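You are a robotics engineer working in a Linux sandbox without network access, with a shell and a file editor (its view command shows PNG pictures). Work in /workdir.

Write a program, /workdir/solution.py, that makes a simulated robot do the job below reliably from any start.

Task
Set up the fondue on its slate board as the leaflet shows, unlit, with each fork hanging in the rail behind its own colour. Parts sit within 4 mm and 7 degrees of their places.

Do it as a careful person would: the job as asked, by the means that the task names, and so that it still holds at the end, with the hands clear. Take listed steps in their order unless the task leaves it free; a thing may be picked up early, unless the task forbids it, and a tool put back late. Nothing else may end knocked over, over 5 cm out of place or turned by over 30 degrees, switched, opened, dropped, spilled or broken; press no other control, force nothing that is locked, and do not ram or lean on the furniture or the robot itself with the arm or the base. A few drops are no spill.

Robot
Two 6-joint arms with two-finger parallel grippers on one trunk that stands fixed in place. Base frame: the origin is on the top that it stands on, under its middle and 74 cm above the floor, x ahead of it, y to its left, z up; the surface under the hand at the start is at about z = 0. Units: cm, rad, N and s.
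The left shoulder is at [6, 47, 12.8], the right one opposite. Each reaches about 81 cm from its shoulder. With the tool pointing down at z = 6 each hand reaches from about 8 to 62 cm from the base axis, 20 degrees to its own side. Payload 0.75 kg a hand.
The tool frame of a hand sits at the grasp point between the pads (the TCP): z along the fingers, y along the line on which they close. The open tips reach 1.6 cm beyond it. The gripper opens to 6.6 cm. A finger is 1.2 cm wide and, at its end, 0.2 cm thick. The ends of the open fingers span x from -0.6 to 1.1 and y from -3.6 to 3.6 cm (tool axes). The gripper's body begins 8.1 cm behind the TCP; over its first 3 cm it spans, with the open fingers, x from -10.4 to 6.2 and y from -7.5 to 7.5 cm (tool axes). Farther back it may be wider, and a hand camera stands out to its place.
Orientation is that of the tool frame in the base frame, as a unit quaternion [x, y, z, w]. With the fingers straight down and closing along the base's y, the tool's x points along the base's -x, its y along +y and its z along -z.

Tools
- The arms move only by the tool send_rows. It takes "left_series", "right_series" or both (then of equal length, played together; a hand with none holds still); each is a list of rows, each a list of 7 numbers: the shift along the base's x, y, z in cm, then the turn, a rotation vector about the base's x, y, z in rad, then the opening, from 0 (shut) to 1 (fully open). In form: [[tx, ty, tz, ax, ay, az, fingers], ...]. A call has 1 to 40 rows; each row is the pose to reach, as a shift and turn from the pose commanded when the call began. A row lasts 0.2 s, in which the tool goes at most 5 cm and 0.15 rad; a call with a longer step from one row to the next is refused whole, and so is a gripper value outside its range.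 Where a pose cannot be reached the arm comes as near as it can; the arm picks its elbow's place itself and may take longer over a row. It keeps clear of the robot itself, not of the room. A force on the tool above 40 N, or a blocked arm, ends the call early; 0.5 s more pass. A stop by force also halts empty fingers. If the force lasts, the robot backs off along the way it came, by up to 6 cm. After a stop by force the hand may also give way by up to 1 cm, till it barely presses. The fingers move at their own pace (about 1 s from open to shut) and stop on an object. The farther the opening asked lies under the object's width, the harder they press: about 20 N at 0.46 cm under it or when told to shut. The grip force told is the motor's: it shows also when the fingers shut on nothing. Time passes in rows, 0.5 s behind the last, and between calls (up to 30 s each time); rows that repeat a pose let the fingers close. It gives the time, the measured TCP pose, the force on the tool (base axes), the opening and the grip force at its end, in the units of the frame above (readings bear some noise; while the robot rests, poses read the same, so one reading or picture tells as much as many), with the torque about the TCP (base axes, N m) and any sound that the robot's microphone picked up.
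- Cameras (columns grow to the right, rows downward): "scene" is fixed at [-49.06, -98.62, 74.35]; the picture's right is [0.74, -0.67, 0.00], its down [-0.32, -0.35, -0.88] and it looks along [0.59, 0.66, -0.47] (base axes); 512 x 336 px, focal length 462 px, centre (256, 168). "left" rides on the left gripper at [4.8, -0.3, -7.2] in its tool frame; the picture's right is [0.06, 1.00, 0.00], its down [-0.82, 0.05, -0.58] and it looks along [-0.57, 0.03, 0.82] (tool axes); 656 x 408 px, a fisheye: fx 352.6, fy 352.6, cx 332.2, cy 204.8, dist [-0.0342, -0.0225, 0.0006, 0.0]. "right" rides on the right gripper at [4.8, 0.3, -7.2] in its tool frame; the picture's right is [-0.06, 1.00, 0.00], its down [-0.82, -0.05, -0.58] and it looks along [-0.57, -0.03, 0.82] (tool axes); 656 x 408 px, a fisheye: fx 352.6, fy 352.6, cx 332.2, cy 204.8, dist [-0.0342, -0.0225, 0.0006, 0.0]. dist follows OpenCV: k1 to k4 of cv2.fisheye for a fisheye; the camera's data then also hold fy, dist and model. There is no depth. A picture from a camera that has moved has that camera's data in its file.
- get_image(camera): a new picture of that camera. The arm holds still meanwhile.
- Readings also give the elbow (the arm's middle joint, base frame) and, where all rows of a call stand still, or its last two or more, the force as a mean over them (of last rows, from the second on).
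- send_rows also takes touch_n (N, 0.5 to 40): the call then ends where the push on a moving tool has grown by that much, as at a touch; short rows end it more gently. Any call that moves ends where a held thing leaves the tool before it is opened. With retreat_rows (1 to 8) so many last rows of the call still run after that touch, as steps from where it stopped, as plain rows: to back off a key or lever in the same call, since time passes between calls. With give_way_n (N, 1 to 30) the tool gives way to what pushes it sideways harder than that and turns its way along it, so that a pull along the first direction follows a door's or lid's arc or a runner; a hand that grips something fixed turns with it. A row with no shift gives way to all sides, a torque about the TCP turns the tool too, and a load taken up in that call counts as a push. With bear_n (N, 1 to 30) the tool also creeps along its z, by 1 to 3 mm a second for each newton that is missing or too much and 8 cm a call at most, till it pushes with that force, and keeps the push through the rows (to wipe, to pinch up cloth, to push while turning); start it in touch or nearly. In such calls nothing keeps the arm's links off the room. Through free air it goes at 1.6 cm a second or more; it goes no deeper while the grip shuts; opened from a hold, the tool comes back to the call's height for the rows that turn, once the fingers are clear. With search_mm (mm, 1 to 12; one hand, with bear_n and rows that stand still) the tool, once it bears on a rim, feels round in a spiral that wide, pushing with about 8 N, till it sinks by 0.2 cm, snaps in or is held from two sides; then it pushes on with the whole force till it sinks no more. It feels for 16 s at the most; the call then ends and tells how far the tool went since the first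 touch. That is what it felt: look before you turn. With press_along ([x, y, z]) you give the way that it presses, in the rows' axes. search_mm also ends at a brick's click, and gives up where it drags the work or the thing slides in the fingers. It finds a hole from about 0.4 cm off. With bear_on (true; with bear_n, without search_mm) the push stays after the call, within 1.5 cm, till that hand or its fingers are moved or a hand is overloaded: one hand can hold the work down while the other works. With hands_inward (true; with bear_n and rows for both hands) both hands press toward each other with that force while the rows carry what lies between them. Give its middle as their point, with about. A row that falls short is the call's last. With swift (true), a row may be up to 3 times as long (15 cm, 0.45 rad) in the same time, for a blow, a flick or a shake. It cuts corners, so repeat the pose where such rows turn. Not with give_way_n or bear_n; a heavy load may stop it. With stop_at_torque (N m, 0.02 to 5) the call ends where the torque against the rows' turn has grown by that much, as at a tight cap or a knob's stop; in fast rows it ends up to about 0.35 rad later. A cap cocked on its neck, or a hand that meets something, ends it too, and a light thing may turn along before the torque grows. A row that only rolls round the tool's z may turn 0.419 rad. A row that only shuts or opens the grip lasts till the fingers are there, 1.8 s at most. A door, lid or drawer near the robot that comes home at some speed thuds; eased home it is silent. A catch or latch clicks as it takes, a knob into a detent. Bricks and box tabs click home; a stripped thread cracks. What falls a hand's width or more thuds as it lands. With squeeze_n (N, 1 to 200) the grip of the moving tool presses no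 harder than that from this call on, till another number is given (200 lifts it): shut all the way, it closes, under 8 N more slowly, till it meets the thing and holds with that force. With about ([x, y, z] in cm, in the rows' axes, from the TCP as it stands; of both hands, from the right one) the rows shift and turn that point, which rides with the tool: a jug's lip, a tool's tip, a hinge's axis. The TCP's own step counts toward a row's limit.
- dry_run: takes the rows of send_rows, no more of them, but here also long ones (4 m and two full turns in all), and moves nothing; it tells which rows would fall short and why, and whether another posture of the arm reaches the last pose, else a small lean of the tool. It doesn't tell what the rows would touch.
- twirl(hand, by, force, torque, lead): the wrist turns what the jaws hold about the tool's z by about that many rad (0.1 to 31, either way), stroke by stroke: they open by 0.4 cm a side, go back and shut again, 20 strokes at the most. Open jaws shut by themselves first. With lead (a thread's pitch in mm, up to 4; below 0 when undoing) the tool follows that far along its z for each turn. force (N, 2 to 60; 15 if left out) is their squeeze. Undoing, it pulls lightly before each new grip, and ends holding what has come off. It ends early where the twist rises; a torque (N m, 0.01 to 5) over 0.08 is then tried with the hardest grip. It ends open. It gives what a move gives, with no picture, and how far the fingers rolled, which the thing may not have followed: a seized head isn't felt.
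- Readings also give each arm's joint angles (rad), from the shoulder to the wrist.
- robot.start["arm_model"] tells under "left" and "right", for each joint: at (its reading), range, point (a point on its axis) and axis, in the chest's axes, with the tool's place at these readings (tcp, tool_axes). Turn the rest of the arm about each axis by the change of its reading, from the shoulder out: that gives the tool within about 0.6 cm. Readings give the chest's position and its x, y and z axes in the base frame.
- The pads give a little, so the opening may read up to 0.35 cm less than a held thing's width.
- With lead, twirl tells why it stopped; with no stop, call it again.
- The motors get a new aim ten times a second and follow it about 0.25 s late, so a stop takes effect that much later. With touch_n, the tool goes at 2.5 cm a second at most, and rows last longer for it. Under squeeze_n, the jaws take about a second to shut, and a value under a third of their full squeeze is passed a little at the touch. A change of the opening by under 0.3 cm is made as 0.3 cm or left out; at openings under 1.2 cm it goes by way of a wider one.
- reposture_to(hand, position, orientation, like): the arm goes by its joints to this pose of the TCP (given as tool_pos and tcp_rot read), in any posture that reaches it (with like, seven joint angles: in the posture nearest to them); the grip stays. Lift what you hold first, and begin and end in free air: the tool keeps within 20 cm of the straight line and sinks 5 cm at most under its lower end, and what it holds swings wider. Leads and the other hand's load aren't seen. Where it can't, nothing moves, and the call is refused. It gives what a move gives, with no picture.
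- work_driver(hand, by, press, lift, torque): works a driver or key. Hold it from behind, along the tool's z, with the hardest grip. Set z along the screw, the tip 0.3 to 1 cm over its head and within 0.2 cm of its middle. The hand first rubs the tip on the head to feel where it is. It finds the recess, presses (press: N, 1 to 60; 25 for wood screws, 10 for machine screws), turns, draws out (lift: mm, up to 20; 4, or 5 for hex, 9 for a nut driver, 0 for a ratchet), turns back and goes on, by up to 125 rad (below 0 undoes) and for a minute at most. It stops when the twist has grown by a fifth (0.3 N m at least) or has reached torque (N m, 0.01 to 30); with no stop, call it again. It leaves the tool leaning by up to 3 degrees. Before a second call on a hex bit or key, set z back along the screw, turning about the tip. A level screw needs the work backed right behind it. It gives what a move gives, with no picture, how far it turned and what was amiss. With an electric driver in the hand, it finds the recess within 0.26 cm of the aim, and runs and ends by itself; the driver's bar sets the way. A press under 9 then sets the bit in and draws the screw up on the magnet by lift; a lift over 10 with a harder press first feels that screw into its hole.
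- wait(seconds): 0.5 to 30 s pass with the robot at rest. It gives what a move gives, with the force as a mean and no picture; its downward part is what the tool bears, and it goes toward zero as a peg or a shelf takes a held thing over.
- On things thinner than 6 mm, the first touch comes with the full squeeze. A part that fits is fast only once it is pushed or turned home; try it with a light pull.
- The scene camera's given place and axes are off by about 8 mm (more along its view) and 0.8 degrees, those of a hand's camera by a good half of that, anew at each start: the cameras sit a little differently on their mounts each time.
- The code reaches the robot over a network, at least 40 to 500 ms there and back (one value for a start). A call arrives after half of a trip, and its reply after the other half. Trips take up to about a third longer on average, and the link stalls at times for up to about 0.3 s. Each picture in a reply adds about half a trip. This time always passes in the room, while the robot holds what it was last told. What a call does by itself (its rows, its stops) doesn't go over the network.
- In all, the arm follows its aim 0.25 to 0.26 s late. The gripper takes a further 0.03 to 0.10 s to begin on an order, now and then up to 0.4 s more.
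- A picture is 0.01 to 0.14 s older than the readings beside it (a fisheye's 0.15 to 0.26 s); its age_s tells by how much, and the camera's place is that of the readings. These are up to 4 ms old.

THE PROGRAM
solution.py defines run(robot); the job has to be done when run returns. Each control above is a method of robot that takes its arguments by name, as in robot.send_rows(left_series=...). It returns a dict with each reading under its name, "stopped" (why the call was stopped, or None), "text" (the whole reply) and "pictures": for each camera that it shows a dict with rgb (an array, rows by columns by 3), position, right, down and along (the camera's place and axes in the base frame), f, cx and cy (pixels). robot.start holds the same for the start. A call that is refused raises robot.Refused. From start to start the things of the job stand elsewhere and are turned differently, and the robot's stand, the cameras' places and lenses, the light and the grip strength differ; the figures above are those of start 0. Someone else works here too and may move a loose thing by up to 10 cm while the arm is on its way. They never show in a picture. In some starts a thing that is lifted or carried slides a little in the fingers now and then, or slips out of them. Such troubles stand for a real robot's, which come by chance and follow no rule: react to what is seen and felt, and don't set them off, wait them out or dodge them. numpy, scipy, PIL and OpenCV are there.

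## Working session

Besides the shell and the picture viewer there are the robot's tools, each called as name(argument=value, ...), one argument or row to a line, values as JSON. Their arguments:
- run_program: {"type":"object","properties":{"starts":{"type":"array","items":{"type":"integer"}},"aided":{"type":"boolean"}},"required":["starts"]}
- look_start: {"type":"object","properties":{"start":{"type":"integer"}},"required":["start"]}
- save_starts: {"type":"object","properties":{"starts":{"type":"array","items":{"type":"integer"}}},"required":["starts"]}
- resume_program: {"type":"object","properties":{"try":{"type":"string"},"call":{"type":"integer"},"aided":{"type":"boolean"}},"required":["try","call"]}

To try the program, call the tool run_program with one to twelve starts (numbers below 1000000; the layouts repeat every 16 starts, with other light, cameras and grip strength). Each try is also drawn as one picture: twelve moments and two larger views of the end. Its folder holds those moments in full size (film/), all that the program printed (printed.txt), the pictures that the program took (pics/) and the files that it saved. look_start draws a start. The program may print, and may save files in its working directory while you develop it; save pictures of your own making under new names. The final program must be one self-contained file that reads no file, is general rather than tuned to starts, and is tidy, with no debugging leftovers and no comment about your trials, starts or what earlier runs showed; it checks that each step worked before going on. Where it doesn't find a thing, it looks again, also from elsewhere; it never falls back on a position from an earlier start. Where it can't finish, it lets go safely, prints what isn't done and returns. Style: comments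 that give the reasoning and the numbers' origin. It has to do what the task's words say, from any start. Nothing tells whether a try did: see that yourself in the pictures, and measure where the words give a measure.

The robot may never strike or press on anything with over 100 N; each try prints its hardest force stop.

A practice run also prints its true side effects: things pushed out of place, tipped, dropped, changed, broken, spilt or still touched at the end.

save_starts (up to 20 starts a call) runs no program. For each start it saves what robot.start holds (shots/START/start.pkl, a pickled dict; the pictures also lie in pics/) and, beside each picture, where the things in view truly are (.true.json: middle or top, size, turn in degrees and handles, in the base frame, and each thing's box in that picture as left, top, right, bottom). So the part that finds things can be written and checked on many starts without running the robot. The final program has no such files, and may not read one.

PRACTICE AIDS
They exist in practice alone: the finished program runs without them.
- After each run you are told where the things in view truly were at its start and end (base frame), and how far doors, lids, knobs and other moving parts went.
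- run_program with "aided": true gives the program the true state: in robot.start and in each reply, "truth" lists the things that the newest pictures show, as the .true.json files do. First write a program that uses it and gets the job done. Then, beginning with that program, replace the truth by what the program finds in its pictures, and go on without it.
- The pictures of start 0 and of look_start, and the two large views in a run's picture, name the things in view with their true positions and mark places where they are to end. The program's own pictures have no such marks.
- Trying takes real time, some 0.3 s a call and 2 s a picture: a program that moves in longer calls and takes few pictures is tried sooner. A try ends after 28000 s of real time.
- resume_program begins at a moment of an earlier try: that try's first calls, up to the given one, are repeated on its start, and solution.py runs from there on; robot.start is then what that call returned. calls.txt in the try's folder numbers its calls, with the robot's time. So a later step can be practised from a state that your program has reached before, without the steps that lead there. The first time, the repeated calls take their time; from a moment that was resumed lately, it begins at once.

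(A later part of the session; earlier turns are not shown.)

```bash
cd /workdir; ls; ls src dev; wc -l src/*; cat dev/build.sh
```

```text
__pycache__
dev
pics
runs
shots
solution.py
src
start0
tab.py
tmp
dev:
ba.py
ba2.py
base0.py
build.sh
cam.py
cmd.py
collect.py
ed.py
fing.py
fing2.py
fit.py
fits.py
fr.py
fr2.py
fr3.py
groups.py
harness.py
hooks.py
jt.py
kf.py
kf2.py
kin.py
lastcall.py
load.py
low.py
mont.py
n.sh
plot.py
pnp.py
refit.py
resume.py
state.py
t_find.py
t_fr.py
t_look.py
t_plan.py
t_spot.py
t_y.py
tau.py
tips.py
x_micro.py
x_pot.py
x_work.py

src:
10_geometry.py
20_vision.py
30_shapes.py
35_things.py
40_arm.py
50_bench.py
60_calibration.py
65_eyes.py
70_planning.py
75_hands.py
80_job.py
   227 src/10_geometry.py
   247 src/20_vision.py
   165 src/30_shapes.py
   192 src/35_things.py
   230 src/40_arm.py
   139 src/50_bench.py
   114 src/60_calibration.py
   220 src/65_eyes.py
   114 src/70_planning.py
   150 src/75_hands.py
    88 src/80_job.py
  1886 total
#!/bin/bash
# usage: build.sh final | dev [extra files]
cd /workdir
if [ "$1" = final ]; then cat src/*.py | grep -v '#DEV$' > solution.py; else shift; cat src/*.py "$@" > solution.py; sed '/^#HOOKS/r dev/hooks.py' dev/harness.py >> solution.py; fi
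python3 -m py_compile solution.py && wc -l solution.py
```

```bash
cd /workdir; cat src/10_geometry.py src/20_vision.py
```

```text
"""Set up the fondue on its slate board, in the order that the leaflet shows.

The leaflet's steps: the six forks into the rail, the burner holder into the ring, the fuel tin
into the holder, the flame regulator onto the tin (handle to the front), the stand into the three
sockets, the pot onto the stand (lugs along the rail), the splash guard onto the pot.

The seats leave about 1 mm of play, while the arms' readings are off by degrees. So the program
first calibrates both arms on the board, then finds every part by fitting its outline to pictures,
measures it once more in the hand, and steers it home in small steps against the joints' friction.

Units are cm and rad. A pose is a 4 x 4 matrix. "World" is the base frame with the table at z = 0.
"""
import collections
import copy
import itertools

import cv2
import numpy as np
from scipy.optimize import least_squares
from scipy.spatial.transform import Rotation

PI = np.pi
UP = np.array([0.0, 0.0, 1.0])
CHANCE = np.random.default_rng(0)


class Trouble(Exception):
    """A step did not work; the caller looks again and tries anew."""


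# ---------------------------------------------------------------------------------------------
# Poses
# ---------------------------------------------------------------------------------------------

def unit(v):
    v = np.asarray(v, float)
    return v / (np.linalg.norm(v, axis=-1, keepdims=True) + 1e-12)


def dot(a, b):
    return np.einsum("...i,...i", a, b)


def wrap(angle, period=2 * PI):
    return (angle + period / 2) % period - period / 2


def shift(x=0.0, y=0.0, z=0.0):
    """A pure translation; arrays give a stack of poses."""
    pose = np.zeros(np.broadcast(x, y, z).shape + (4, 4)) + np.eye(4)
    pose[..., 0, 3], pose[..., 1, 3], pose[..., 2, 3] = x, y, z
    return pose


def turn(axis, angle):
    """A turn about the axis "x", "y" or "z"; an array of angles gives a stack of poses."""
    i, j = {"x": (1, 2), "y": (2, 0), "z": (0, 1)}[axis]
    pose = np.zeros(np.shape(angle) + (4, 4)) + np.eye(4)
    pose[..., i, i] = pose[..., j, j] = np.cos(angle)
    pose[..., j, i] = np.sin(angle)
    pose[..., i, j] = -np.sin(angle)
    return pose


def to_pose(step):
    """The pose of a rotation vector and a shift (six numbers, or a stack of them)."""
    step = np.array(step, float)
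    pose = shift(step[..., 3], step[..., 4], step[..., 5])
    pose[..., :3, :3] = Rotation.from_rotvec(step[..., :3]).as_matrix()
    return pose


def to_step(pose):
    return np.concatenate([Rotation.from_matrix(pose[..., :3, :3]).as_rotvec(), pose[..., :3, 3]], -1)


def inv(pose):
    return np.linalg.inv(pose)


def apply(pose, points):
    """Points (n x 3) carried by a pose, or by each of a stack of poses."""
    return np.asarray(points, float) @ np.swapaxes(pose[..., :3, :3], -1, -2) + pose[..., None, :3, 3]


def point(pose, p):
    return pose[..., :3, :3] @ np.asarray(p, float) + pose[..., :3, 3]


def heading(pose):
    return np.arctan2(pose[..., 1, 0], pose[..., 0, 0])


def lean(pose):
    return np.arccos(np.clip(pose[..., 2, 2], -1, 1))


def upright(pose):
    return shift(*pose[:3, 3]) @ turn("z", heading(pose))


def swivelled(pose, angle):
    """A pose turned about the vertical through its origin."""
    return shift(*pose[:3, 3]) @ turn("z", angle) @ shift(*-pose[:3, 3]) @ pose


def grid(*axes):
    return np.stack(np.meshgrid(*axes, indexing="ij"), -1).reshape(-1, len(axes))


def span(half, step):
    """Evenly spaced values from -half to half that include 0."""
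    n = int(half / step + 0.5)
    return np.arange(-n, n + 1) * step


def aimed(azimuth, tilt):
    """A tool that points down, leaning by tilt toward azimuth; it closes across that direction
    and has its camera on the rear (lower) side."""
    return turn("z", azimuth) @ turn("y", PI - np.asarray(tilt))


# ---------------------------------------------------------------------------------------------
# Kinematics. The lengths are those between the joint axes of robot.start["arm_model"].
# ---------------------------------------------------------------------------------------------

UPPER_ARM, FOREARM, HAND = 30.585, 30.0, 19.97
ELBOW_CRANK = 0.196  # the elbow sits this far ahead of the shoulder's reading

# The model's ranges less a reserve for fine corrections. The elbow is also kept 0.35 rad from
# straight and the wrist 0.2 rad, where small steps of the tool would ask for large ones of a joint.
JOINT_LOW = np.array([-2.9, -1.7, ELBOW_CRANK + 0.35, -2.9, 0.2, -2.9])
JOINT_HIGH = np.array([2.9, 1.16, 3.0, 2.9, 2.1, 2.9])


class Chain:
    """One arm's joints. The left arm mirrors the right in the sense of its three rolling joints."""

    def __init__(self, shoulder, sense, zero):
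        self.shoulder, self.sense, self.zero = shoulder, sense, zero

    def frames(self, q):
        """Poses at the elbow, the wrist and the TCP, for one set of readings or a stack."""
        q = np.moveaxis(q + self.zero, -1, 0)
        elbow = (shift(*self.shoulder) @ turn("z", self.sense * q[0]) @ turn("y", q[1] + ELBOW_CRANK)
                 @ shift(z=UPPER_ARM))
        wrist = elbow @ turn("y", q[2] - ELBOW_CRANK) @ shift(z=FOREARM)
        tool = (wrist @ turn("z", self.sense * q[3]) @ turn("y", q[4]) @ turn("z", self.sense * q[5])
                @ shift(z=HAND))
        return elbow, wrist, tool

    def tool(self, q):
        return self.frames(q)[2]

    def joints(self, pose):
        """The readings that give a pose, elbow up; out of reach the elbow comes out straight."""
        x, y, z = np.moveaxis(point(pose, (0, 0, -HAND)) - self.shoulder, -1, 0)
        pan = np.arctan2(y, x)
        cos = np.clip((x * x + y * y + z * z - UPPER_ARM ** 2 - FOREARM ** 2) / (2 * UPPER_ARM * FOREARM), -1, 1)
        bend = np.arccos(cos)
        lift = np.arctan2(np.hypot(x, y), z) - np.arctan2(FOREARM * np.sin(bend), UPPER_ARM + FOREARM * cos)
        m = turn("y", -lift - bend) @ turn("z", -pan) @ pose
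        q = [self.sense * pan, lift - ELBOW_CRANK, bend + ELBOW_CRANK,
             self.sense * np.arctan2(m[..., 1, 2], m[..., 0, 2]), lean(m),
             self.sense * np.arctan2(m[..., 2, 1], -m[..., 2, 0])]
        return np.stack(q, -1) - self.zero


def joint_room(q):
    """How far the tightest joint is from its limit; below 0 the posture is out of bounds."""
    return np.minimum(q - JOINT_LOW, JOINT_HIGH - q).min(-1)


def effort(a, b):
    """About how far the hand moves between two postures: each joint's turn times its usual lever."""
    return np.linalg.norm((a - b) * (50, 50, 40, 20, 20, 12), axis=-1)


# ---------------------------------------------------------------------------------------------
# Solids, for keeping clear. Moving things are sets of balls: rows of x, y, z, radius.
# ---------------------------------------------------------------------------------------------

class Solid:
    """A box between two corners, or (with inner and outer radius) a tube about the z axis."""

    def __init__(self, low, high, radii=None, pose=np.eye(4)):
        self.low, self.high, self.radii, self.pose = np.array(low, float), np.array(high, float), radii, pose

    def at(self, pose):
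        return Solid(self.low, self.high, self.radii, pose @ self.pose)

    def distance(self, points):
        p = (points - self.pose[:3, 3]) @ self.pose[:3, :3]
        out = np.maximum(self.low - p, p - self.high)
        if self.radii:
            r = np.hypot(p[..., 0], p[..., 1])
            out = np.stack([np.maximum(self.radii[0] - r, r - self.radii[1]), out[..., 2]], -1)
        return np.linalg.norm(np.maximum(out, 0), axis=-1) + np.minimum(out.max(-1), 0)


def tube(outer, bottom, top, inner=-99.0, x=0.0, y=0.0):
    return Solid((0, 0, bottom), (0, 0, top), (inner, outer), shift(x, y))


def carry(pose, balls):
    centres = apply(pose, balls[:, :3])
    return np.concatenate([centres, np.broadcast_to(balls[:, 3:], centres.shape[:-1] + (1,))], -1)


def ring_of_balls(radius, z, size, count=12):
    a = np.arange(count) * 2 * PI / count
    return np.c_[radius * np.cos(a), radius * np.sin(a), np.full(count, z), np.full(count, size)]


def gap(balls, solids):
    """The least distance between a set of balls (or each set of a stack) and the solids."""
    least = np.full(balls.shape[:-2], 99.0)
    for solid in solids:
        least = np.minimum(least, (solid.distance(balls[..., :3]) - balls[..., 3]).min(-1))
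    return least


def gap_between(balls, others):
    apart = np.linalg.norm(balls[..., :, None, :3] - others[..., None, :, :3], axis=-1)
    return (apart - balls[..., :, None, 3] - others[..., None, :, 3]).min((-1, -2))


# ---------------------------------------------------------------------------------------------
# Pictures, and fitting outlines to them
#
# An outline is an array with one row per sample: its place (3), its direction (3), the contrast
# expected across it (3) and a weight. Seen from the eye, the thing lies to the left of the
# direction. A contrast is a difference of log colours, inside less outside, so exposure and
# colour cast drop out; all zeros stand for "any edge", as on steel, which mirrors the room.
# ---------------------------------------------------------------------------------------------

BLACK_LEVEL = 12.0  # added before taking logs, so that grain in the dark does not count as edges
LENS_RIM = 350      # px from the centre; beyond it the fisheye's corners are black
WORK_AREA = ((-4, 82), (-72, 72))  # x and y of the table as far as the arms reach
CELL = 0.25                        # of the pictures that are laid flat on it


class View:
    """A hand camera's picture, with the pose that it was taken from."""

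    def __init__(self, picture, arm):
        self.rgb, self.fields = picture["rgb"].astype(np.float32), {}
        self.focal = np.array([picture["f"], picture["fy"]])
        self.centre = np.array([picture["cx"], picture["cy"]])
        self.dist = picture["dist"]
        self.arm, self.q, self.opening = arm, arm.q, arm.opening
        self.other_arm = np.vstack([arm.other.balls(arm.other.q, loaded=False), arm.other.upper_balls(arm.other.q)])
        self.place(arm.camera(self.q))

    def place(self, pose):
        """Set the camera's pose, and note for each pixel how far it sees before a hand is in the way."""
        self.pose, self.eye = pose, pose[:3, 3]
        self.free = np.zeros(self.rgb.shape[:2], np.float32)
        cv2.circle(self.free, tuple(int(c) for c in self.centre), LENS_RIM, 999.0, -1)
        balls = carry(inv(pose), self.other_arm)
        ranges = np.linalg.norm(balls[:, :3], axis=1)
        for i in np.argsort(-ranges):
            if balls[i, 2] > 0:
                u, v = self.lens(balls[i, :3])
                cv2.circle(self.free, (int(u), int(v)), int(self.focal[0] * balls[i, 3] / ranges[i]), ranges[i], -1)
        for side in (1, -1):
            corners = apply(inv(self.arm.mount), (FINGER_HULL + (0, self.opening / 2, 0)) * (1, side, 1))
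            between = np.linspace(corners[:, None], corners[None], 5).reshape(-1, 3)
            hull = cv2.convexHull(self.lens(between).astype(np.int32))
            cv2.fillPoly(self.free, [hull], 0.0)
            cv2.polylines(self.free, [hull], True, 0.0, 9)

    def of_tool(self, rgb):
        """The same camera in the tool's frame, with its own fingers in sight."""
        view = copy.copy(self)
        view.rgb, view.fields = rgb, {}
        view.place(self.arm.mount)
        view.free[:] = 999.0
        return view

    def bulge(self, angle):
        a = angle * angle
        return 1 + a * (self.dist[0] + a * (self.dist[1] + a * (self.dist[2] + a * self.dist[3])))

    def lens(self, p):
        """Pixels of points in the camera's frame (OpenCV's fisheye model)."""
        r = np.hypot(p[..., 0], p[..., 1]) + 1e-12
        angle = np.minimum(np.arctan2(r, p[..., 2]), 1.5)
        return self.centre + self.focal * p[..., :2] * (angle * self.bulge(angle) / r)[..., None]

    def pixels(self, points):
        return self.lens((points - self.eye) @ self.pose[:3, :3])

    def sees(self, points, pixels=None, border=3):
        pixels = self.pixels(points) if pixels is None else pixels
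        limit = np.array(self.free.shape[::-1]) - 1 - border
        u, v = np.moveaxis(np.clip(pixels, 0, limit).astype(int), -1, 0)
        inside = ((pixels > border) & (pixels < limit)).all(-1)
        return inside & (self.free[v, u] > np.linalg.norm(points - self.eye, axis=-1))

    def colours(self, points):
        """Log colours at a two-dimensional array of points, and which of them are in sight."""
        pixels = self.pixels(points).astype(np.float32)
        rgb = cv2.remap(self.rgb, pixels[..., 0], pixels[..., 1], cv2.INTER_LINEAR, borderMode=cv2.BORDER_REPLICATE)
        return np.log(rgb + BLACK_LEVEL), self.sees(points, pixels)

    def slopes(self, blur):
        if blur not in self.fields:
            self.fields[blur] = slopes(np.log(self.rgb + BLACK_LEVEL), blur)
        return self.fields[blur]

    def trace(self, outline, pose):
        """An outline's pixels, outward normals and visibility, at a pose or a stack of poses."""
        points = apply(pose, outline[:, :3])
        pixels = self.pixels(points)
        along = unit(self.pixels(apply(pose, outline[:, :3] + 0.01 * outline[:, 3:6])) - pixels)
        return pixels, along[..., ::-1] * (-1, 1), self.sees(points, pixels)

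    def edges_near(self, pixels, normals, contrast, reach):
        """The four best edges along each normal: their offsets (px) and strengths (0 to 1)."""
        steps = span(reach + 2, 0.5)
        profile = 0
        for aside in (-0.8, 0.0, 0.8):
            at = pixels[:, None] + normals[:, None] * steps[:, None] + aside * normals[:, None, ::-1] * (1, -1)
            at = at.astype(np.float32)
            profile = profile + cv2.remap(self.rgb, at[..., 0], at[..., 1], cv2.INTER_LINEAR,
                                          borderMode=cv2.BORDER_REPLICATE) / 3
        profile = cv2.GaussianBlur(profile, (5, 1), 0.9)
        # Dividing by the local level works like a log, but does not pull the edge to its dark side.
        drop = (profile[:, :-4] - profile[:, 4:]) / (cv2.blur(profile, (21, 1))[:, 2:-2] + BLACK_LEVEL)
        reply = edge_reply(drop, contrast[:, None])
        a, b, c = reply[:, :-2], reply[:, 1:-1], reply[:, 2:]
        peaks = np.where((b > a) & (b >= c), b, 0)
        offsets = steps[3:-3] + 0.5 * np.clip((a - c) / (2 * (a - 2 * b + c) - 1e-9), -0.5, 0.5)
        best = np.argsort(-peaks, 1)[:, :4]
        peaks = np.take_along_axis(peaks, best, 1)
        return np.take_along_axis(offsets, best, 1), peaks ** 2 / (peaks ** 2 + 1)


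def edge_reply(drop, contrast):
    """How well a drop of log colour matches the expected contrast; 1 is a faint but sure edge."""
    size = np.linalg.norm(contrast, axis=-1).astype(drop.dtype)
    tint_only = (size > 0) & (abs(contrast.sum(-1)) < 1e-6)  # then brightness, which the background sets, counts little
    drop = drop - (tint_only * dot(drop, np.full(3, 0.28, drop.dtype)))[..., None]
    whole = np.sqrt(dot(drop, drop)) + 1e-6
    matching = np.maximum(dot(drop, unit(contrast).astype(drop.dtype)), 0) ** 2 / whole
    return np.where(size > 0, matching / np.clip(0.3 * size, 0.05, 0.35), whole / 0.25)


def slopes(log_colours, blur):
    """Both gradients of a picture, scaled so that a sharp step gives its own height."""
    soft = cv2.GaussianBlur(log_colours, (0, 0), blur)
    return np.stack([cv2.Sobel(soft, -1, 1, 0), cv2.Sobel(soft, -1, 0, 1)], -2) * np.float32(2.5 * blur / 8)


def scores(shape, poses, views, blur=2.0):
    """How well the outline lies on the pictures' edges (0 to 1), for each of a stack of poses.
    The poses must be so much alike that the same edges face the eye."""
    score = np.zeros(len(poses))
    for view in views:
        outline = shape(point(inv(poses[len(poses) // 2]), view.eye))
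        outline = outline[::1 + len(outline) // 130]
        field = view.slopes(blur)
        for i in range(0, len(poses), 1000):
            pixels, normals, seen = view.trace(outline, poses[i:i + 1000])
            u, v = np.moveaxis((pixels * seen[..., None] + 0.5).astype(int), -1, 0)
            reply = edge_reply(-(field[v, u] * normals[..., None]).sum(-2), outline[:, 6:9])
            score[i:i + 1000] += np.where(seen, np.tanh(reply / 2), 0.25) @ outline[:, 9] / (outline[:, 9].sum() + 1)
    return score / len(views)


def best_of(shape, poses, views, blur=2.0):
    return poses[np.argmax(scores(shape, poses, views, blur))]


def flat_slopes(views, level):
    """The pictures laid flat at one height and blended, as gradients over the work area.
    Near and steep views count most; edges at other heights do not line up, and fade."""
    xs, ys = (np.arange(*limits, CELL) for limits in WORK_AREA)
    field, total = np.zeros((len(xs), len(ys), 2, 3), np.float32), np.zeros((len(xs), len(ys)), np.float32)
    for view in views:
        height = view.eye[2] - level
        rows, columns = (np.flatnonzero(abs(axis - c) < 1.6 * height) for axis, c in zip((xs, ys), view.eye))
        if min(len(rows), len(columns)) > 8:
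            points = grid(xs[rows], ys[columns], [level]).reshape(len(rows), len(columns), 3)
            colours, seen = view.colours(points)
            weight = cv2.erode(seen.astype(np.uint8), np.ones((5, 5))) * (30 * height / ((points - view.eye) ** 2).sum(-1)) ** 3
            field[np.ix_(rows, columns)] += slopes(colours, 1.0) * weight[..., None, None]
            total[np.ix_(rows, columns)] += weight
    window = np.ix_(total.any(1), total.any(0))
    return xs[total.any(1)], ys[total.any(0)], (field / (total + 1e-12)[..., None, None])[window], total[window] > 0


def spot(shape, lying, level, headings, flat, count=3):
    """Likely poses of a shape anywhere on the table, given how it lies (its pose at the origin).
    Its edges at that level are slid over the flat picture in every heading."""
    xs, ys, field, seen = flat
    if not seen.any():
        return []
    outline = shape(point(inv(lying), (0.01, 0.01, 500)))
    places, along = apply(lying, outline[:, :3]), outline[:, 3:6] @ lying[:3, :3].T
    chosen = np.flatnonzero((abs(places[:, 2] - level) < 0.65) & (abs(along[:, 2]) < 0.5) & outline[:, 6:9].any(1))
    chosen = chosen[::1 + len(chosen) // 80]
    pad, replies = int(np.hypot(*places[chosen, :2].T).max() / CELL) + 2, {}
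    energy = (field ** 2).sum((-1, -2)) + np.float32(1e-6)
    best, best_heading = np.zeros(seen.shape, np.float32), np.zeros(seen.shape)
    for angle in headings:
        total = np.zeros_like(best)
        for i, (u, v, _) in zip(chosen, np.rint(apply(turn("z", angle), places[chosen]) / CELL).astype(int) + pad):
            way = int(np.rint((angle + np.arctan2(along[i, 1], along[i, 0])) * 8 / PI)) % 16 * PI / 8
            key = (way, *outline[i, 6:9])
            if key not in replies:
                drop = field[..., 0, :] * np.float32(np.cos(way)) - field[..., 1, :] * np.float32(np.sin(way))
                reply = np.tanh(edge_reply(drop, outline[i, 6:9]) / 2) * dot(drop, drop) / energy  # if it runs this way
                replies[key] = np.pad(np.where(seen, reply, 0.1).astype(np.float32), pad)
            total += replies[key][u:u + len(xs), v:v + len(ys)]
        best_heading[total > best] = angle
        best = np.maximum(best, total)
    peaks = np.argwhere((best == cv2.dilate(best, np.ones((13, 13)))) & (best > 0.15 * len(chosen)))
    peaks = sorted(map(tuple, peaks), key=lambda p: -best[p])[:count]
    return [shift(xs[i], ys[j]) @ turn("z", best_heading[i, j]) @ lying for i, j in peaks]


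class Fit:
    """Fits a shape's pose to pictures, starting from a guess.

    The doubt gives the guess's standard deviations: three turns and three shifts in the world's
    axes. Every sample weighs the edges near it by their distance, ever more strictly, so hidden
    stretches and stray edges drop out. Results: pose, count (samples in sight), match (the share
    of them that lie on an edge) and information (the inverse covariance that the pictures give).
    """

    STAGES = ((8, 4.0, 2.0), (5, 2.0, 1.0), (4, 1.0, 0.7))  # reach, first and last tolerance (px)
    DISCORD = 1.0  # px by which each of several pictures may be off against the others

    def __init__(self, shape, guess, views, doubt):
        self.pose, self.count, self.match, self.information = guess, 0, 0.0, np.zeros((6, 6))
        scaled = np.kron(np.eye(2), guess[:3, :3]) / np.array(doubt)[:, None]
        prior = np.eye(6 + 2 * len(views)) / (self.DISCORD if len(views) > 1 else 1e-3) ** 2
        prior[:6, :6] = scaled.T @ scaled
        step = np.zeros(len(prior))  # of the pose, and each picture's offset
        for reach, first, last in self.STAGES:
            rows = [row for row in (self.measure(shape, views, i, reach) for i in range(len(views))) if row]
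            if not rows:
                self.count, self.match = 0, 0.0
                return
            slope, offsets, strength, weight = (np.concatenate(column) for column in zip(*rows))
            pull = prior[:, :6] @ to_step(inv(guess) @ self.pose)
            for tolerance in np.geomspace(first, last, 8):
                share = strength * np.exp(-0.5 * ((offsets - (slope @ step)[:, None]) / tolerance) ** 2)
                share /= share.sum(1, keepdims=True) + 0.15
                trust = weight / (4 * tolerance ** 2)  # neighbouring samples err alike; about four count as one
                information = (slope.T * share.sum(1) * trust) @ slope
                step = np.linalg.solve(information + prior, slope.T @ ((share * offsets).sum(1) * trust) - pull)
            self.pose, self.information = self.pose @ to_pose(step[:6]), information[:6, :6]
            self.count, self.match = len(share), np.average(share.sum(1) > 0.4, weights=weight)
            step[:6] = 0

    def measure(self, shape, views, index, reach):
        """For each sample in one picture: how it moves with the unknowns, and the edges near it."""
        view = views[index]
        outline = shape(point(inv(self.pose), view.eye))
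        pixels, normals, seen = view.trace(outline, self.pose)
        if seen.sum() < 4:
            return None
        outline, pixels, normals = outline[seen], pixels[seen], normals[seen]
        nudged = view.pixels(apply(self.pose @ to_pose(np.eye(6) * 1e-5), outline[:, :3]))
        slope = np.c_[dot(nudged - pixels, normals).T / 1e-5, np.kron(np.eye(len(views))[index], normals)]
        offsets, strength = view.edges_near(pixels, normals, outline[:, 6:9], reach)
        # Nearer than 18 cm a pixel is finer than the shapes are true (0.5 mm), so it counts for less.
        scale = np.minimum(np.linalg.norm(apply(self.pose, outline[:, :3]) - view.eye, axis=1, keepdims=True) / 18, 1)
        return slope * scale, offsets * scale, strength, outline[:, 9]
```

```bash
cd /workdir; cat src/30_shapes.py src/35_things.py
```

```text
# ---------------------------------------------------------------------------------------------
# The shapes. Sizes and colours are measured from calibrated close-up pictures of the set.
# A shape is a function that gives the outline seen from an eye (a point in the thing's frame).
# ---------------------------------------------------------------------------------------------

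PAINT = {name: np.log(np.array(rgb) + BLACK_LEVEL) for name, rgb in dict(
    table=(112, 134, 124), slate=(72, 78, 98), black=(12, 13, 17), wood=(215, 185, 140),
    steel=(175, 178, 185), gel=(135, 210, 255), red=(205, 60, 65), yellow=(230, 205, 70),
    green=(65, 160, 85), blue=(55, 105, 210), white=(235, 238, 245), purple=(140, 70, 200)).items()}
ANY = np.zeros(3)
DARK = -np.ones(3)


def against(inside, outside):
    return PAINT[inside] - PAINT[outside]


def tint(log_colour):
    return log_colour - log_colour.mean(-1, keepdims=True)


def line(a, b, count, contrast, weight=1.0):
    a, b = np.array(a, float), np.array(b, float)
    places = a + (b - a) * (np.arange(count)[:, None] + 0.5) / count
    return np.hstack([places, np.tile([*unit(b - a), *contrast, weight], (count, 1))])


def arc(radius, z, count, contrast, x=0.0, y=0.0, start=0.0, end=2 * PI, weight=1.0):
    a = start + (end - start) * (np.arange(count) + 0.5) / count
    rows = np.tile([x, y, z, 0.0, 0.0, 0.0, *contrast, weight], (count, 1))
    rows[:, [0, 1, 3, 4]] += np.stack([radius * np.cos(a), radius * np.sin(a), -np.sin(a), np.cos(a)], 1)
    return rows


def grazing(eye, radius, x=0.0, y=0.0):
    """The two bearings at which sight lines graze an upright cylinder."""
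    toward = np.arctan2(eye[1] - y, eye[0] - x)
    half = np.arccos(min(radius / (np.hypot(eye[0] - x, eye[1] - y) + 1e-9), 1.0))
    return toward - half, toward + half


def drum_ends(eye, radius, bottom, top, count, contrast, x=0.0, y=0.0):
    """An upright cylinder's near foot and far top."""
    a, b = grazing(eye, radius, x, y)
    near = int(round(count * (b - a) / (2 * PI)))
    return np.vstack([arc(radius, bottom, near, contrast, x, y, a, b),
                      arc(radius, top, count - near, contrast, x, y, b, a + 2 * PI)])


def drum_sides(eye, radius, bottom, top, count, contrast, x=0.0, y=0.0):
    a, b = grazing(eye, radius, x, y)
    left, right = ((x + radius * np.cos(c), y + radius * np.sin(c)) for c in (a, b))
    return np.vstack([line((*right, bottom), (*right, top), count, contrast, b - a > 1),
                      line((*left, top), (*left, bottom), count, contrast, b - a > 1)])


def crossing(outline, eye, z, x=0.0, y=0.0):
    """How far from (x, y) each sample's sight line passes through the height z."""
    p = outline[:, :3]
    p = p + (eye - p) * ((z - p[:, 2]) / (eye[2] - p[:, 2] + 1e-9))[:, None]
    return np.hypot(p[:, 0] - x, p[:, 1] - y)


def bore(eye, radius, bottom, top, count, contrast, x=0.0, y=0.0):
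    """The edge of what shows through a round opening."""
    upper, lower = (arc(radius, z, count, contrast, x, y) for z in (top, bottom))
    return np.vstack([upper[crossing(upper, eye, bottom, x, y) < radius],
                      lower[crossing(lower, eye, top, x, y) < radius]])


def block(eye, low, high, contrast, spacing=0.35, rounding=0.1, weight=1.0):
    """A box's silhouette: the edges between a face that shows and one that does not."""
    middle, half = np.add(low, high) / 2, np.subtract(high, low) / 2 - rounding
    pieces = [np.zeros((0, 10))]
    faces = [(normal, (eye - middle) @ normal > abs(half @ normal)) for normal in np.vstack([np.eye(3), -np.eye(3)])]
    for (front, shows), (side, side_shows) in itertools.product(faces, faces):
        if shows and not side_shows and front @ side == 0:
            along, centre = np.cross(front, side), middle + (front + side) * half
            centre = centre + rounding * unit(np.cross(along, eye - centre))
            count = max(2, int(2 * abs(half @ along) / spacing))
            pieces.append(line(centre - along * half, centre + along * half, count, contrast, weight))
    return np.vstack(pieces)


def behind_box(outline, eye, low, high):
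    p = outline[:, :3]
    a, b = ((np.array(corner) - p) / (eye - p + 1e-9) for corner in (low, high))
    return np.maximum(np.minimum(a, b).max(1), 0) < np.minimum(np.maximum(a, b).min(1), 1)


def join(pieces):
    outline = np.vstack(pieces)
    return outline[outline[:, 9] > 0]


# One finger, in the tool's frame, with y counted from its gripping face.
FINGER_EDGE = np.array([(-1.13, 0.21, -2.03), (-0.14, 0.0, 1.56), (0.92, -0.02, 1.5), (1.53, 1.28, -1.47)])
FINGER_HULL = np.array([(0.92, 0, 1.5), (-0.14, 0, 1.56), (-2.1, 0.4, -5.5), (-2.2, 0.5, -8), (2.8, 1.3, -5),
                        (2.9, 1, -7), (2.3, 4.2, -4.7), (2.3, 4.2, -8), (-2, 4, -8)])


def fingers_shape(opening):
    pieces = []
    for side in (1, -1):
        corners = ((FINGER_EDGE + (0, opening / 2, 0)) * (1, side, 1))[::-side]
        pieces += [line(a, b, n, DARK) for a, b, n in zip(corners, corners[1:], (14, 6, 14))]
    return lambda eye: join(pieces)


# The board's frame: its middle on the table, x along the rail, y toward the rail.
SLATE_TOP = 1.4
BURNER_Y = -2.2
RAIL_FRONT, RAIL_BACK, RAIL_END, RAIL_UNDERSIDE, RAIL_TOP = 6.28, 9.73, 13.85, 11.37, 12.6
HOLE_Y = 8.4
COLOURS = ("red", "yellow", "green", "blue", "white", "purple")  # the rail's marks along x
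HOLE_X = dict(zip(COLOURS, np.arange(-10.0, 11.0, 4.0)))
LEGS = [(5.2 * np.cos(a), 5.2 * np.sin(a)) for a in np.radians([90, 210, 330])]  # and their sockets


def board_shape(eye):
    pieces = []
    corners = np.array([(-14.5, -10), (14.5, -10), (14.5, 10), (-14.5, 10)])
    for a, b in zip(corners, np.roll(corners, -1, 0)):
        out = unit((b - a)[::-1] * (1, -1))
        facing = (eye[:2] - a) @ out
        if facing < 0:  # the far edges are rounded off by 0.6 mm
            pieces.append(line((*a - 0.06 * out, SLATE_TOP), (*b - 0.06 * out, SLATE_TOP), 24, against("slate", "table")))
        elif facing > 0.25 * eye[2]:
            pieces.append(line((*a, SLATE_TOP), (*b, SLATE_TOP), 24, 0.5 * against("slate", "black")))
    iron = against("black", "slate")
    pieces += [drum_ends(eye, 3.42, SLATE_TOP, 1.87, 32, iron, y=BURNER_Y),
               bore(eye, 2.99, SLATE_TOP, 1.87, 32, -iron, y=BURNER_Y)]
    pieces += [drum_ends(eye, 0.82, SLATE_TOP, 2.49, 12, iron, x, y + BURNER_Y) for x, y in LEGS]
    pieces += [drum_sides(eye, 0.44, 2.0, 11.0, 10, iron, x, 8.0) for x in (-12.8, 12.8)]
    below = join(pieces)
    return join([below[~behind_box(below, eye, (-14.2, 6.0, 11.2), (14.2, 10.0, 12.8))], rail_shape(eye)])


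def rail_shape(eye):
    front, back, end, top = RAIL_FRONT, RAIL_BACK, RAIL_END, RAIL_TOP
    toward = unit(eye - (0, front, top))
    from_above, from_front = toward[2] > 0.15, toward[1] < -0.2
    wood = against("wood", "table")
    pieces = [line((end, back, top), (-end, back, top), 24, wood, from_above and eye[1] < back),
              line((end, front, top), (end, back, top), 4, wood, from_above and eye[0] < end),
              line((-end, back, top), (-end, front, top), 4, wood, from_above and eye[0] > -end)]
    for colour, x in HOLE_X.items():
        mark, a, b, rear = against(colour, "wood"), x + 1.09, x - 1.09, front + 1.215
        pieces += [arc(0.39, top, 8, against("black", "wood"), x, HOLE_Y, weight=from_above),
                   line((a, front, top), (a, rear, top), 3, mark, from_above),
                   line((a, rear, top), (b, rear, top), 4, mark, from_above),
                   line((b, rear, top), (b, front, top), 3, mark, from_above),
                   line((a, front, RAIL_UNDERSIDE), (a, front, top), 2, mark, from_front),
                   line((b, front, top), (b, front, RAIL_UNDERSIDE), 2, mark, from_front)]
    z = RAIL_UNDERSIDE if eye[1] < front else top
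    pieces += [line((x - 0.8, front, z), (x + 0.8, front, z), 3, (0.5, 0.1, -0.25)) for x in span(12, 4)]
    return join(pieces)


BOARD_SOLIDS = [Solid((-14.5, -10, 0), (14.5, 10, SLATE_TOP)),
                Solid((-RAIL_END, RAIL_FRONT, RAIL_UNDERSIDE), (RAIL_END, RAIL_BACK, RAIL_TOP)),
                tube(0.45, 0, 12, x=-12.8, y=8.0), tube(0.45, 0, 12, x=12.8, y=8.0),
                *(tube(0.8, 0, 2.5, x=x, y=y + BURNER_Y) for x, y in LEGS)]


# The parts. A part's frame has its origin in the middle of its foot, and z up its axis.

def holder_shape(eye):
    """A steel cup. From afar its thin rim blurs, and only its grey on the table's green tells it."""
    rim = ANY if eye[2] < 100 else tint(against("steel", "table"))
    return join([arc(2.95, 2.19, 64, rim), arc(2.66, 2.07, 48, ANY), drum_sides(eye, 2.95, 0.3, 2.0, 5, ANY)])


def tin_shape(eye):
    blue = 0.6 * tint(PAINT["blue"])
    return join([arc(2.21, 3.2, 64, against("gel", "blue")), drum_ends(eye, 2.56, 0.1, 3.15, 40, blue),
                 drum_sides(eye, 2.58, 0.3, 3.0, 8, blue)])


def regulator_shape(eye):
    """A cap with a flame hole and twelve air holes; its handle points along x."""
    vents = [arc(0.18, 1.25, 4, DARK, 2.1 * np.cos(a), 2.1 * np.sin(a), weight=0.5) for a in np.arange(12) * PI / 6]
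    return join([arc(2.95, 1.25, 48, ANY, start=0.2, end=2 * PI - 0.2), arc(1.22, 1.24, 28, DARK), *vents,
                 line((3.1, -0.42, 1.25), (4.9, -0.42, 1.25), 4, ANY), line((4.9, 0.42, 1.25), (3.1, 0.42, 1.25), 4, ANY),
                 block(eye, (5.05, -0.62, 0.6), (8.25, 0.62, 1.7), tint(against("wood", "table")), 0.25, 0.2)])


def stand_shape(eye):
    legs = join([drum_sides(eye, 0.4, 0.3, 6.0, 14, DARK, x, y) for x, y in LEGS]
                + [arc(0.35, 0.05, 3, DARK, x, y, *grazing(eye, 0.4, x, y)) for x, y in LEGS])
    lower, upper = crossing(legs, eye, 6.25), crossing(legs, eye, 7.0)
    hidden = (np.maximum(lower, upper) > 4.1) & (np.minimum(lower, upper) < 6.0)
    return join([drum_ends(eye, 5.89, 6.25, 7.0, 72, DARK), bore(eye, 4.2, 6.25, 6.9, 56, -DARK), legs[~hidden]])


def pot_shape(eye):
    """Red outside and pale inside; its lugs point along x."""
    red = 0.6 * tint(PAINT["red"])
    lugs = join([block(eye, (a, -1.72, 5.2), (b, 1.72, 6.2), red, 0.25, 0.25) for a, b in ((5.9, 8.8), (-8.8, -5.9))])
    lugs = lugs[(abs(lugs[:, 0]) > 6.5) & (crossing(lugs, eye, 7.1) > 6.4)]
    lugs[np.minimum(crossing(lugs, eye, 1.8), crossing(lugs, eye, 4.0)) < 6.3, 6:9] = ANY  # seen against the red wall
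    return join([arc(6.09, 7.08, 80, -red), drum_ends(eye, 6.36, 1.9, 7.08, 56, red),
                 drum_sides(eye, 6.36, 2.2, 5.0, 8, red), lugs])


def guard_shape(eye):
    """A flat ring with a collar standing on its inner edge."""
    rim = arc(6.6, 1.0, 80, ANY)
    return join([rim[crossing(rim, eye, 2.2) > 4.0], arc(3.56, 2.2, 56, DARK)])


FORK_TIP, HANDLE_END = -9.9, 7.0  # a fork's origin is its handle's foot; its two tines spread along x


def fork_shape(paint):
    def shape(eye):
        across = unit(np.cross(UP, eye))
        tines = 0.06 * across + (0.26 * np.sign(across[0]), 0, 0)
        return join([block(eye, (-0.6, -0.6, 0), (0.6, 0.6, HANDLE_END), paint, 0.25),
                     drum_sides(eye, 0.37, -0.95, -0.3, 2, ANY), drum_sides(eye, 0.15, -7.2, -1.7, 14, ANY),
                     line(tines - 9.7 * UP, tines - 8.0 * UP, 6, ANY), line(-tines - 8.0 * UP, -tines - 9.7 * UP, 6, ANY)])
    return shape


def rest_shape(eye):
    return block(eye, (-12.2, -6.2, 0), (12.2, 6.2, 0.6), tint(against("wood", "table")), 0.7)


LEAFLET_FACE = shift(z=0.5) @ turn("x", PI / 3)  # from the middle of its lower edge, leaning back along y


def leaflet_shape(eye):
    """The sheet's edges, and those of the dark plan view that is printed on it."""
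    pieces = []
    for corners, counts, contrast in (([(-21, 25), (-21, 0), (21, 0), (21, 25)], (16, 48, 16), (0.6, 0.45, 0.55)),
                                      ([(5.2, 7), (5.2, 1.4), (15, 1.4), (15, 7)], (8, 10, 8), DARK)):
        corners = apply(LEAFLET_FACE, np.c_[corners, np.zeros(4)])
        pieces += [line(a, b, n, contrast) for a, b, n in zip(corners, corners[1:], counts)]
    return join(pieces)


# ---------------------------------------------------------------------------------------------
# The things: how each is known, how it is gripped, and where it belongs
# ---------------------------------------------------------------------------------------------

PINCH = np.array([0.39, 0.0, 1.0])  # in the tool's frame: the middle of the fingertips' last square centimetre
TIP_HALF = 0.53                     # from there to the tips' end and sides
BEARINGS = np.arange(24) * PI / 12  # from which a hand may come at a part


class Thing:
    """Level is the height of its top edges, period the turn after which it looks the same (0 if
    it is round), and patches are a paint's name with points on its top that show this paint."""

    def __init__(self, name, shape, solids, level=0.0, period=2 * PI, patches=None, least_credit=0.5):
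        self.name, self.shape, self.solids = name, shape, solids
        self.level, self.period, self.patches, self.least_credit = level, period, patches, least_credit
        self.headings = np.arange(0, period, 0.08) if period else [0.0]
        self.lyings, self.niches = [np.eye(4)], []  # how it may lie anywhere, and its special places on the board
        self.pose, self.lost, self.fallen = None, True, False  # once lost, the pose is where it was last
        self.vain_searches = 0

    def shape_at(self, pose):
        return self.shape


class Part(Thing):
    """A thing to be put on the board. Its seat is its pose there, and depth how far it sinks into
    that seat. Grips are tool poses in its frame, each with a cost; width is what they close on."""

    keep_level = True
    nose = np.eye(4)  # the end that enters the seat first
    landmark = None   # what it is aimed by instead of the board, where that is hidden
    grip_step = 1     # the grips may be turned to every so many of the BEARINGS

    def __init__(self, name, shape, solids, balls, seat, depth, grips, width, opening, **looks):
        super().__init__(name, shape, solids, **looks)
        self.balls, self.seat, self.depth = np.vstack(balls), seat, depth
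        (self.grips, self.grip_costs), self.width, self.opening = grips, width, opening
        self.lyings, self.niches = [np.eye(4), shift(z=SLATE_TOP)], [seat]
        self.heading_doubt = 0.08 if self.period else 1e-4
        self.alike = np.arange(0, len(BEARINGS), max(1, round(self.period / BEARINGS[1])))  # turns that change nothing
        self.failures = 0


def round_grips(radius, lowest):
    """Grips that close along a radius, on a wall or (radius 0) on the whole part, with the tips
    reaching down to a given height. The hand leans only as far as it must to reach."""
    side, tilt = grid(np.unique([-radius, radius]), np.radians(np.arange(0, 55, 6))).T
    height = lowest + TIP_HALF * (np.cos(tilt) + np.sin(tilt))
    return shift(0, side, height) @ aimed(0.0, tilt) @ shift(*-PINCH), 2 * tilt ** 2


def fork_grips():
    """Grips on two faces of the square handle: best at right angles to it and low, near the fork's middle."""
    height, tilt = grid((2.6, 4.0, 5.6), np.radians(np.arange(0, 105, 10))).T
    return shift(z=height) @ aimed(0.0, tilt) @ shift(*-PINCH + 0.3 * UP), 0.7 * abs(tilt - PI / 2) + 0.15 * height


HANGING = {colour: shift(x, HOLE_Y, RAIL_TOP + 0.2) for colour, x in HOLE_X.items()}  # the ferrule stands 2 mm proud


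class Fork(Part):
    keep_level = False
    nose = shift(z=FORK_TIP)
    grip_step = len(BEARINGS) // 4

    def __init__(self, colour):
        paint = (0.6, 0.7, 1.0) if colour == "white" else 0.5 * tint(PAINT[colour])
        self.colour = colour
        super().__init__(colour + " fork", fork_shape(paint),
                         [Solid((-0.6, -0.6, 0), (0.6, 0.6, HANDLE_END)), tube(0.3, FORK_TIP, 0)],
                         [(0, 0, z, 0.7 if z > 0 else 0.4) for z in np.linspace(FORK_TIP + 0.4, HANDLE_END - 0.5, 12)],
                         HANGING[colour], -FORK_TIP - 0.2, fork_grips(), 1.2, 3.0,
                         period=PI, patches=(colour, [(0, 0, z) for z in (1, 2, 3, 4, 5, 6)]), least_credit=0.62)
        self.heading_doubt = 1e-4  # the pads square the handle better than pictures can tell
        self.headings, self.niches = np.arange(0, 2 * PI, 0.08), list(HANGING.values())
        self.lyings = [shift(z=z) @ turn("x", PI / 2) for z in (0.6, 1.8)]  # on the table, or on the rest or the slate

    def shape_at(self, pose):
        """Off the table, a white handle may show darker or lighter than the room behind it."""
        return fork_shape(ANY) if self.colour == "white" and pose[2, 3] > 5 else self.shape


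def the_parts():
    """The parts in the leaflet's order."""
    def burner(z, angle=0.0):
        return shift(0, BURNER_Y, z) @ turn("z", angle)

    def spots(paint, radius, z):
        return paint, ring_of_balls(radius, z, 0)[:, :3]

    parts = [
        *map(Fork, COLOURS),
        Part("burner holder", holder_shape, [tube(2.95, 0, 2.2, 2.65)], [ring_of_balls(1.9, 1.1, 1.2, 8)],
             burner(SLATE_TOP), 0.5, round_grips(0, 0.7), 5.9, 6.6, level=2.15, period=0, patches=spots("steel", 1.8, 2.2), least_credit=0.72),
        Part("fuel tin", tin_shape, [tube(2.6, 0, 3.2)], [ring_of_balls(1.2, 1.6, 1.7, 6)],
             burner(1.8), 1.8, round_grips(0, 2.1), 5.1, 6.6, level=3.2, period=0, patches=spots("gel", 1.2, 3.2)),
        Part("flame regulator", regulator_shape, [tube(2.95, 0, 1.25), Solid((2.9, -0.62, 0.6), (8.25, 0.62, 1.7))],
             [ring_of_balls(2.3, 0.6, 0.75), [(x, 0, 1.1, 0.75) for x in (4, 5.8, 7.6)]],
             burner(4.1, -PI / 2), 0.9, round_grips(0, 0.25), 5.9, 6.6, level=1.25, patches=spots("steel", 1.6, 1.25)),
        Part("pot stand", stand_shape, [tube(5.9, 6.25, 7.0, 4.2), *(tube(0.4, 0, 6.3, x=x, y=y) for x, y in LEGS)],
             [ring_of_balls(5.05, 6.6, 0.9, 16), [(x, y, z, 0.5) for x, y in LEGS for z in (0.5, 2.5, 4.5)]],
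             burner(SLATE_TOP), 1.1, round_grips(5.05, 5.6), 1.7, 3.8, level=6.8, period=2 * PI / 3),
        Part("fondue pot", pot_shape, [tube(6.35, 1.5, 7.1, 6.08), tube(6.2, 1.3, 2), Solid((6.2, -1.72, 5.2), (8.8, 1.72, 6.2)),
                                       Solid((-8.8, -1.72, 5.2), (-6.2, 1.72, 6.2))],
             [ring_of_balls(5.2, 6.0, 1.3, 14), ring_of_balls(5.2, 2.8, 1.3, 14), ring_of_balls(3.2, 1.0, 1.0, 8),
              [(x, y, 5.7, 1.0) for x in (-8, 8) for y in (-1, 1)]],
             burner(7.7), 0.7, round_grips(6.22, 4.7), 0.27, 3.0, level=7.1, period=PI),
        Part("splash guard", guard_shape, [tube(6.6, 0.6, 1.0, 3.56), tube(3.9, 0.7, 2.2, 3.56)],
             [ring_of_balls(5.9, 0.7, 0.75, 20)],
             burner(14.1), 0.7, round_grips(3.73, 1.2), 0.33, 2.8, level=1.6, period=0, patches=spots("steel", 5.4, 1.0), least_credit=0.65),
    ]
    parts[-1].landmark = parts[-2]
    return parts
```

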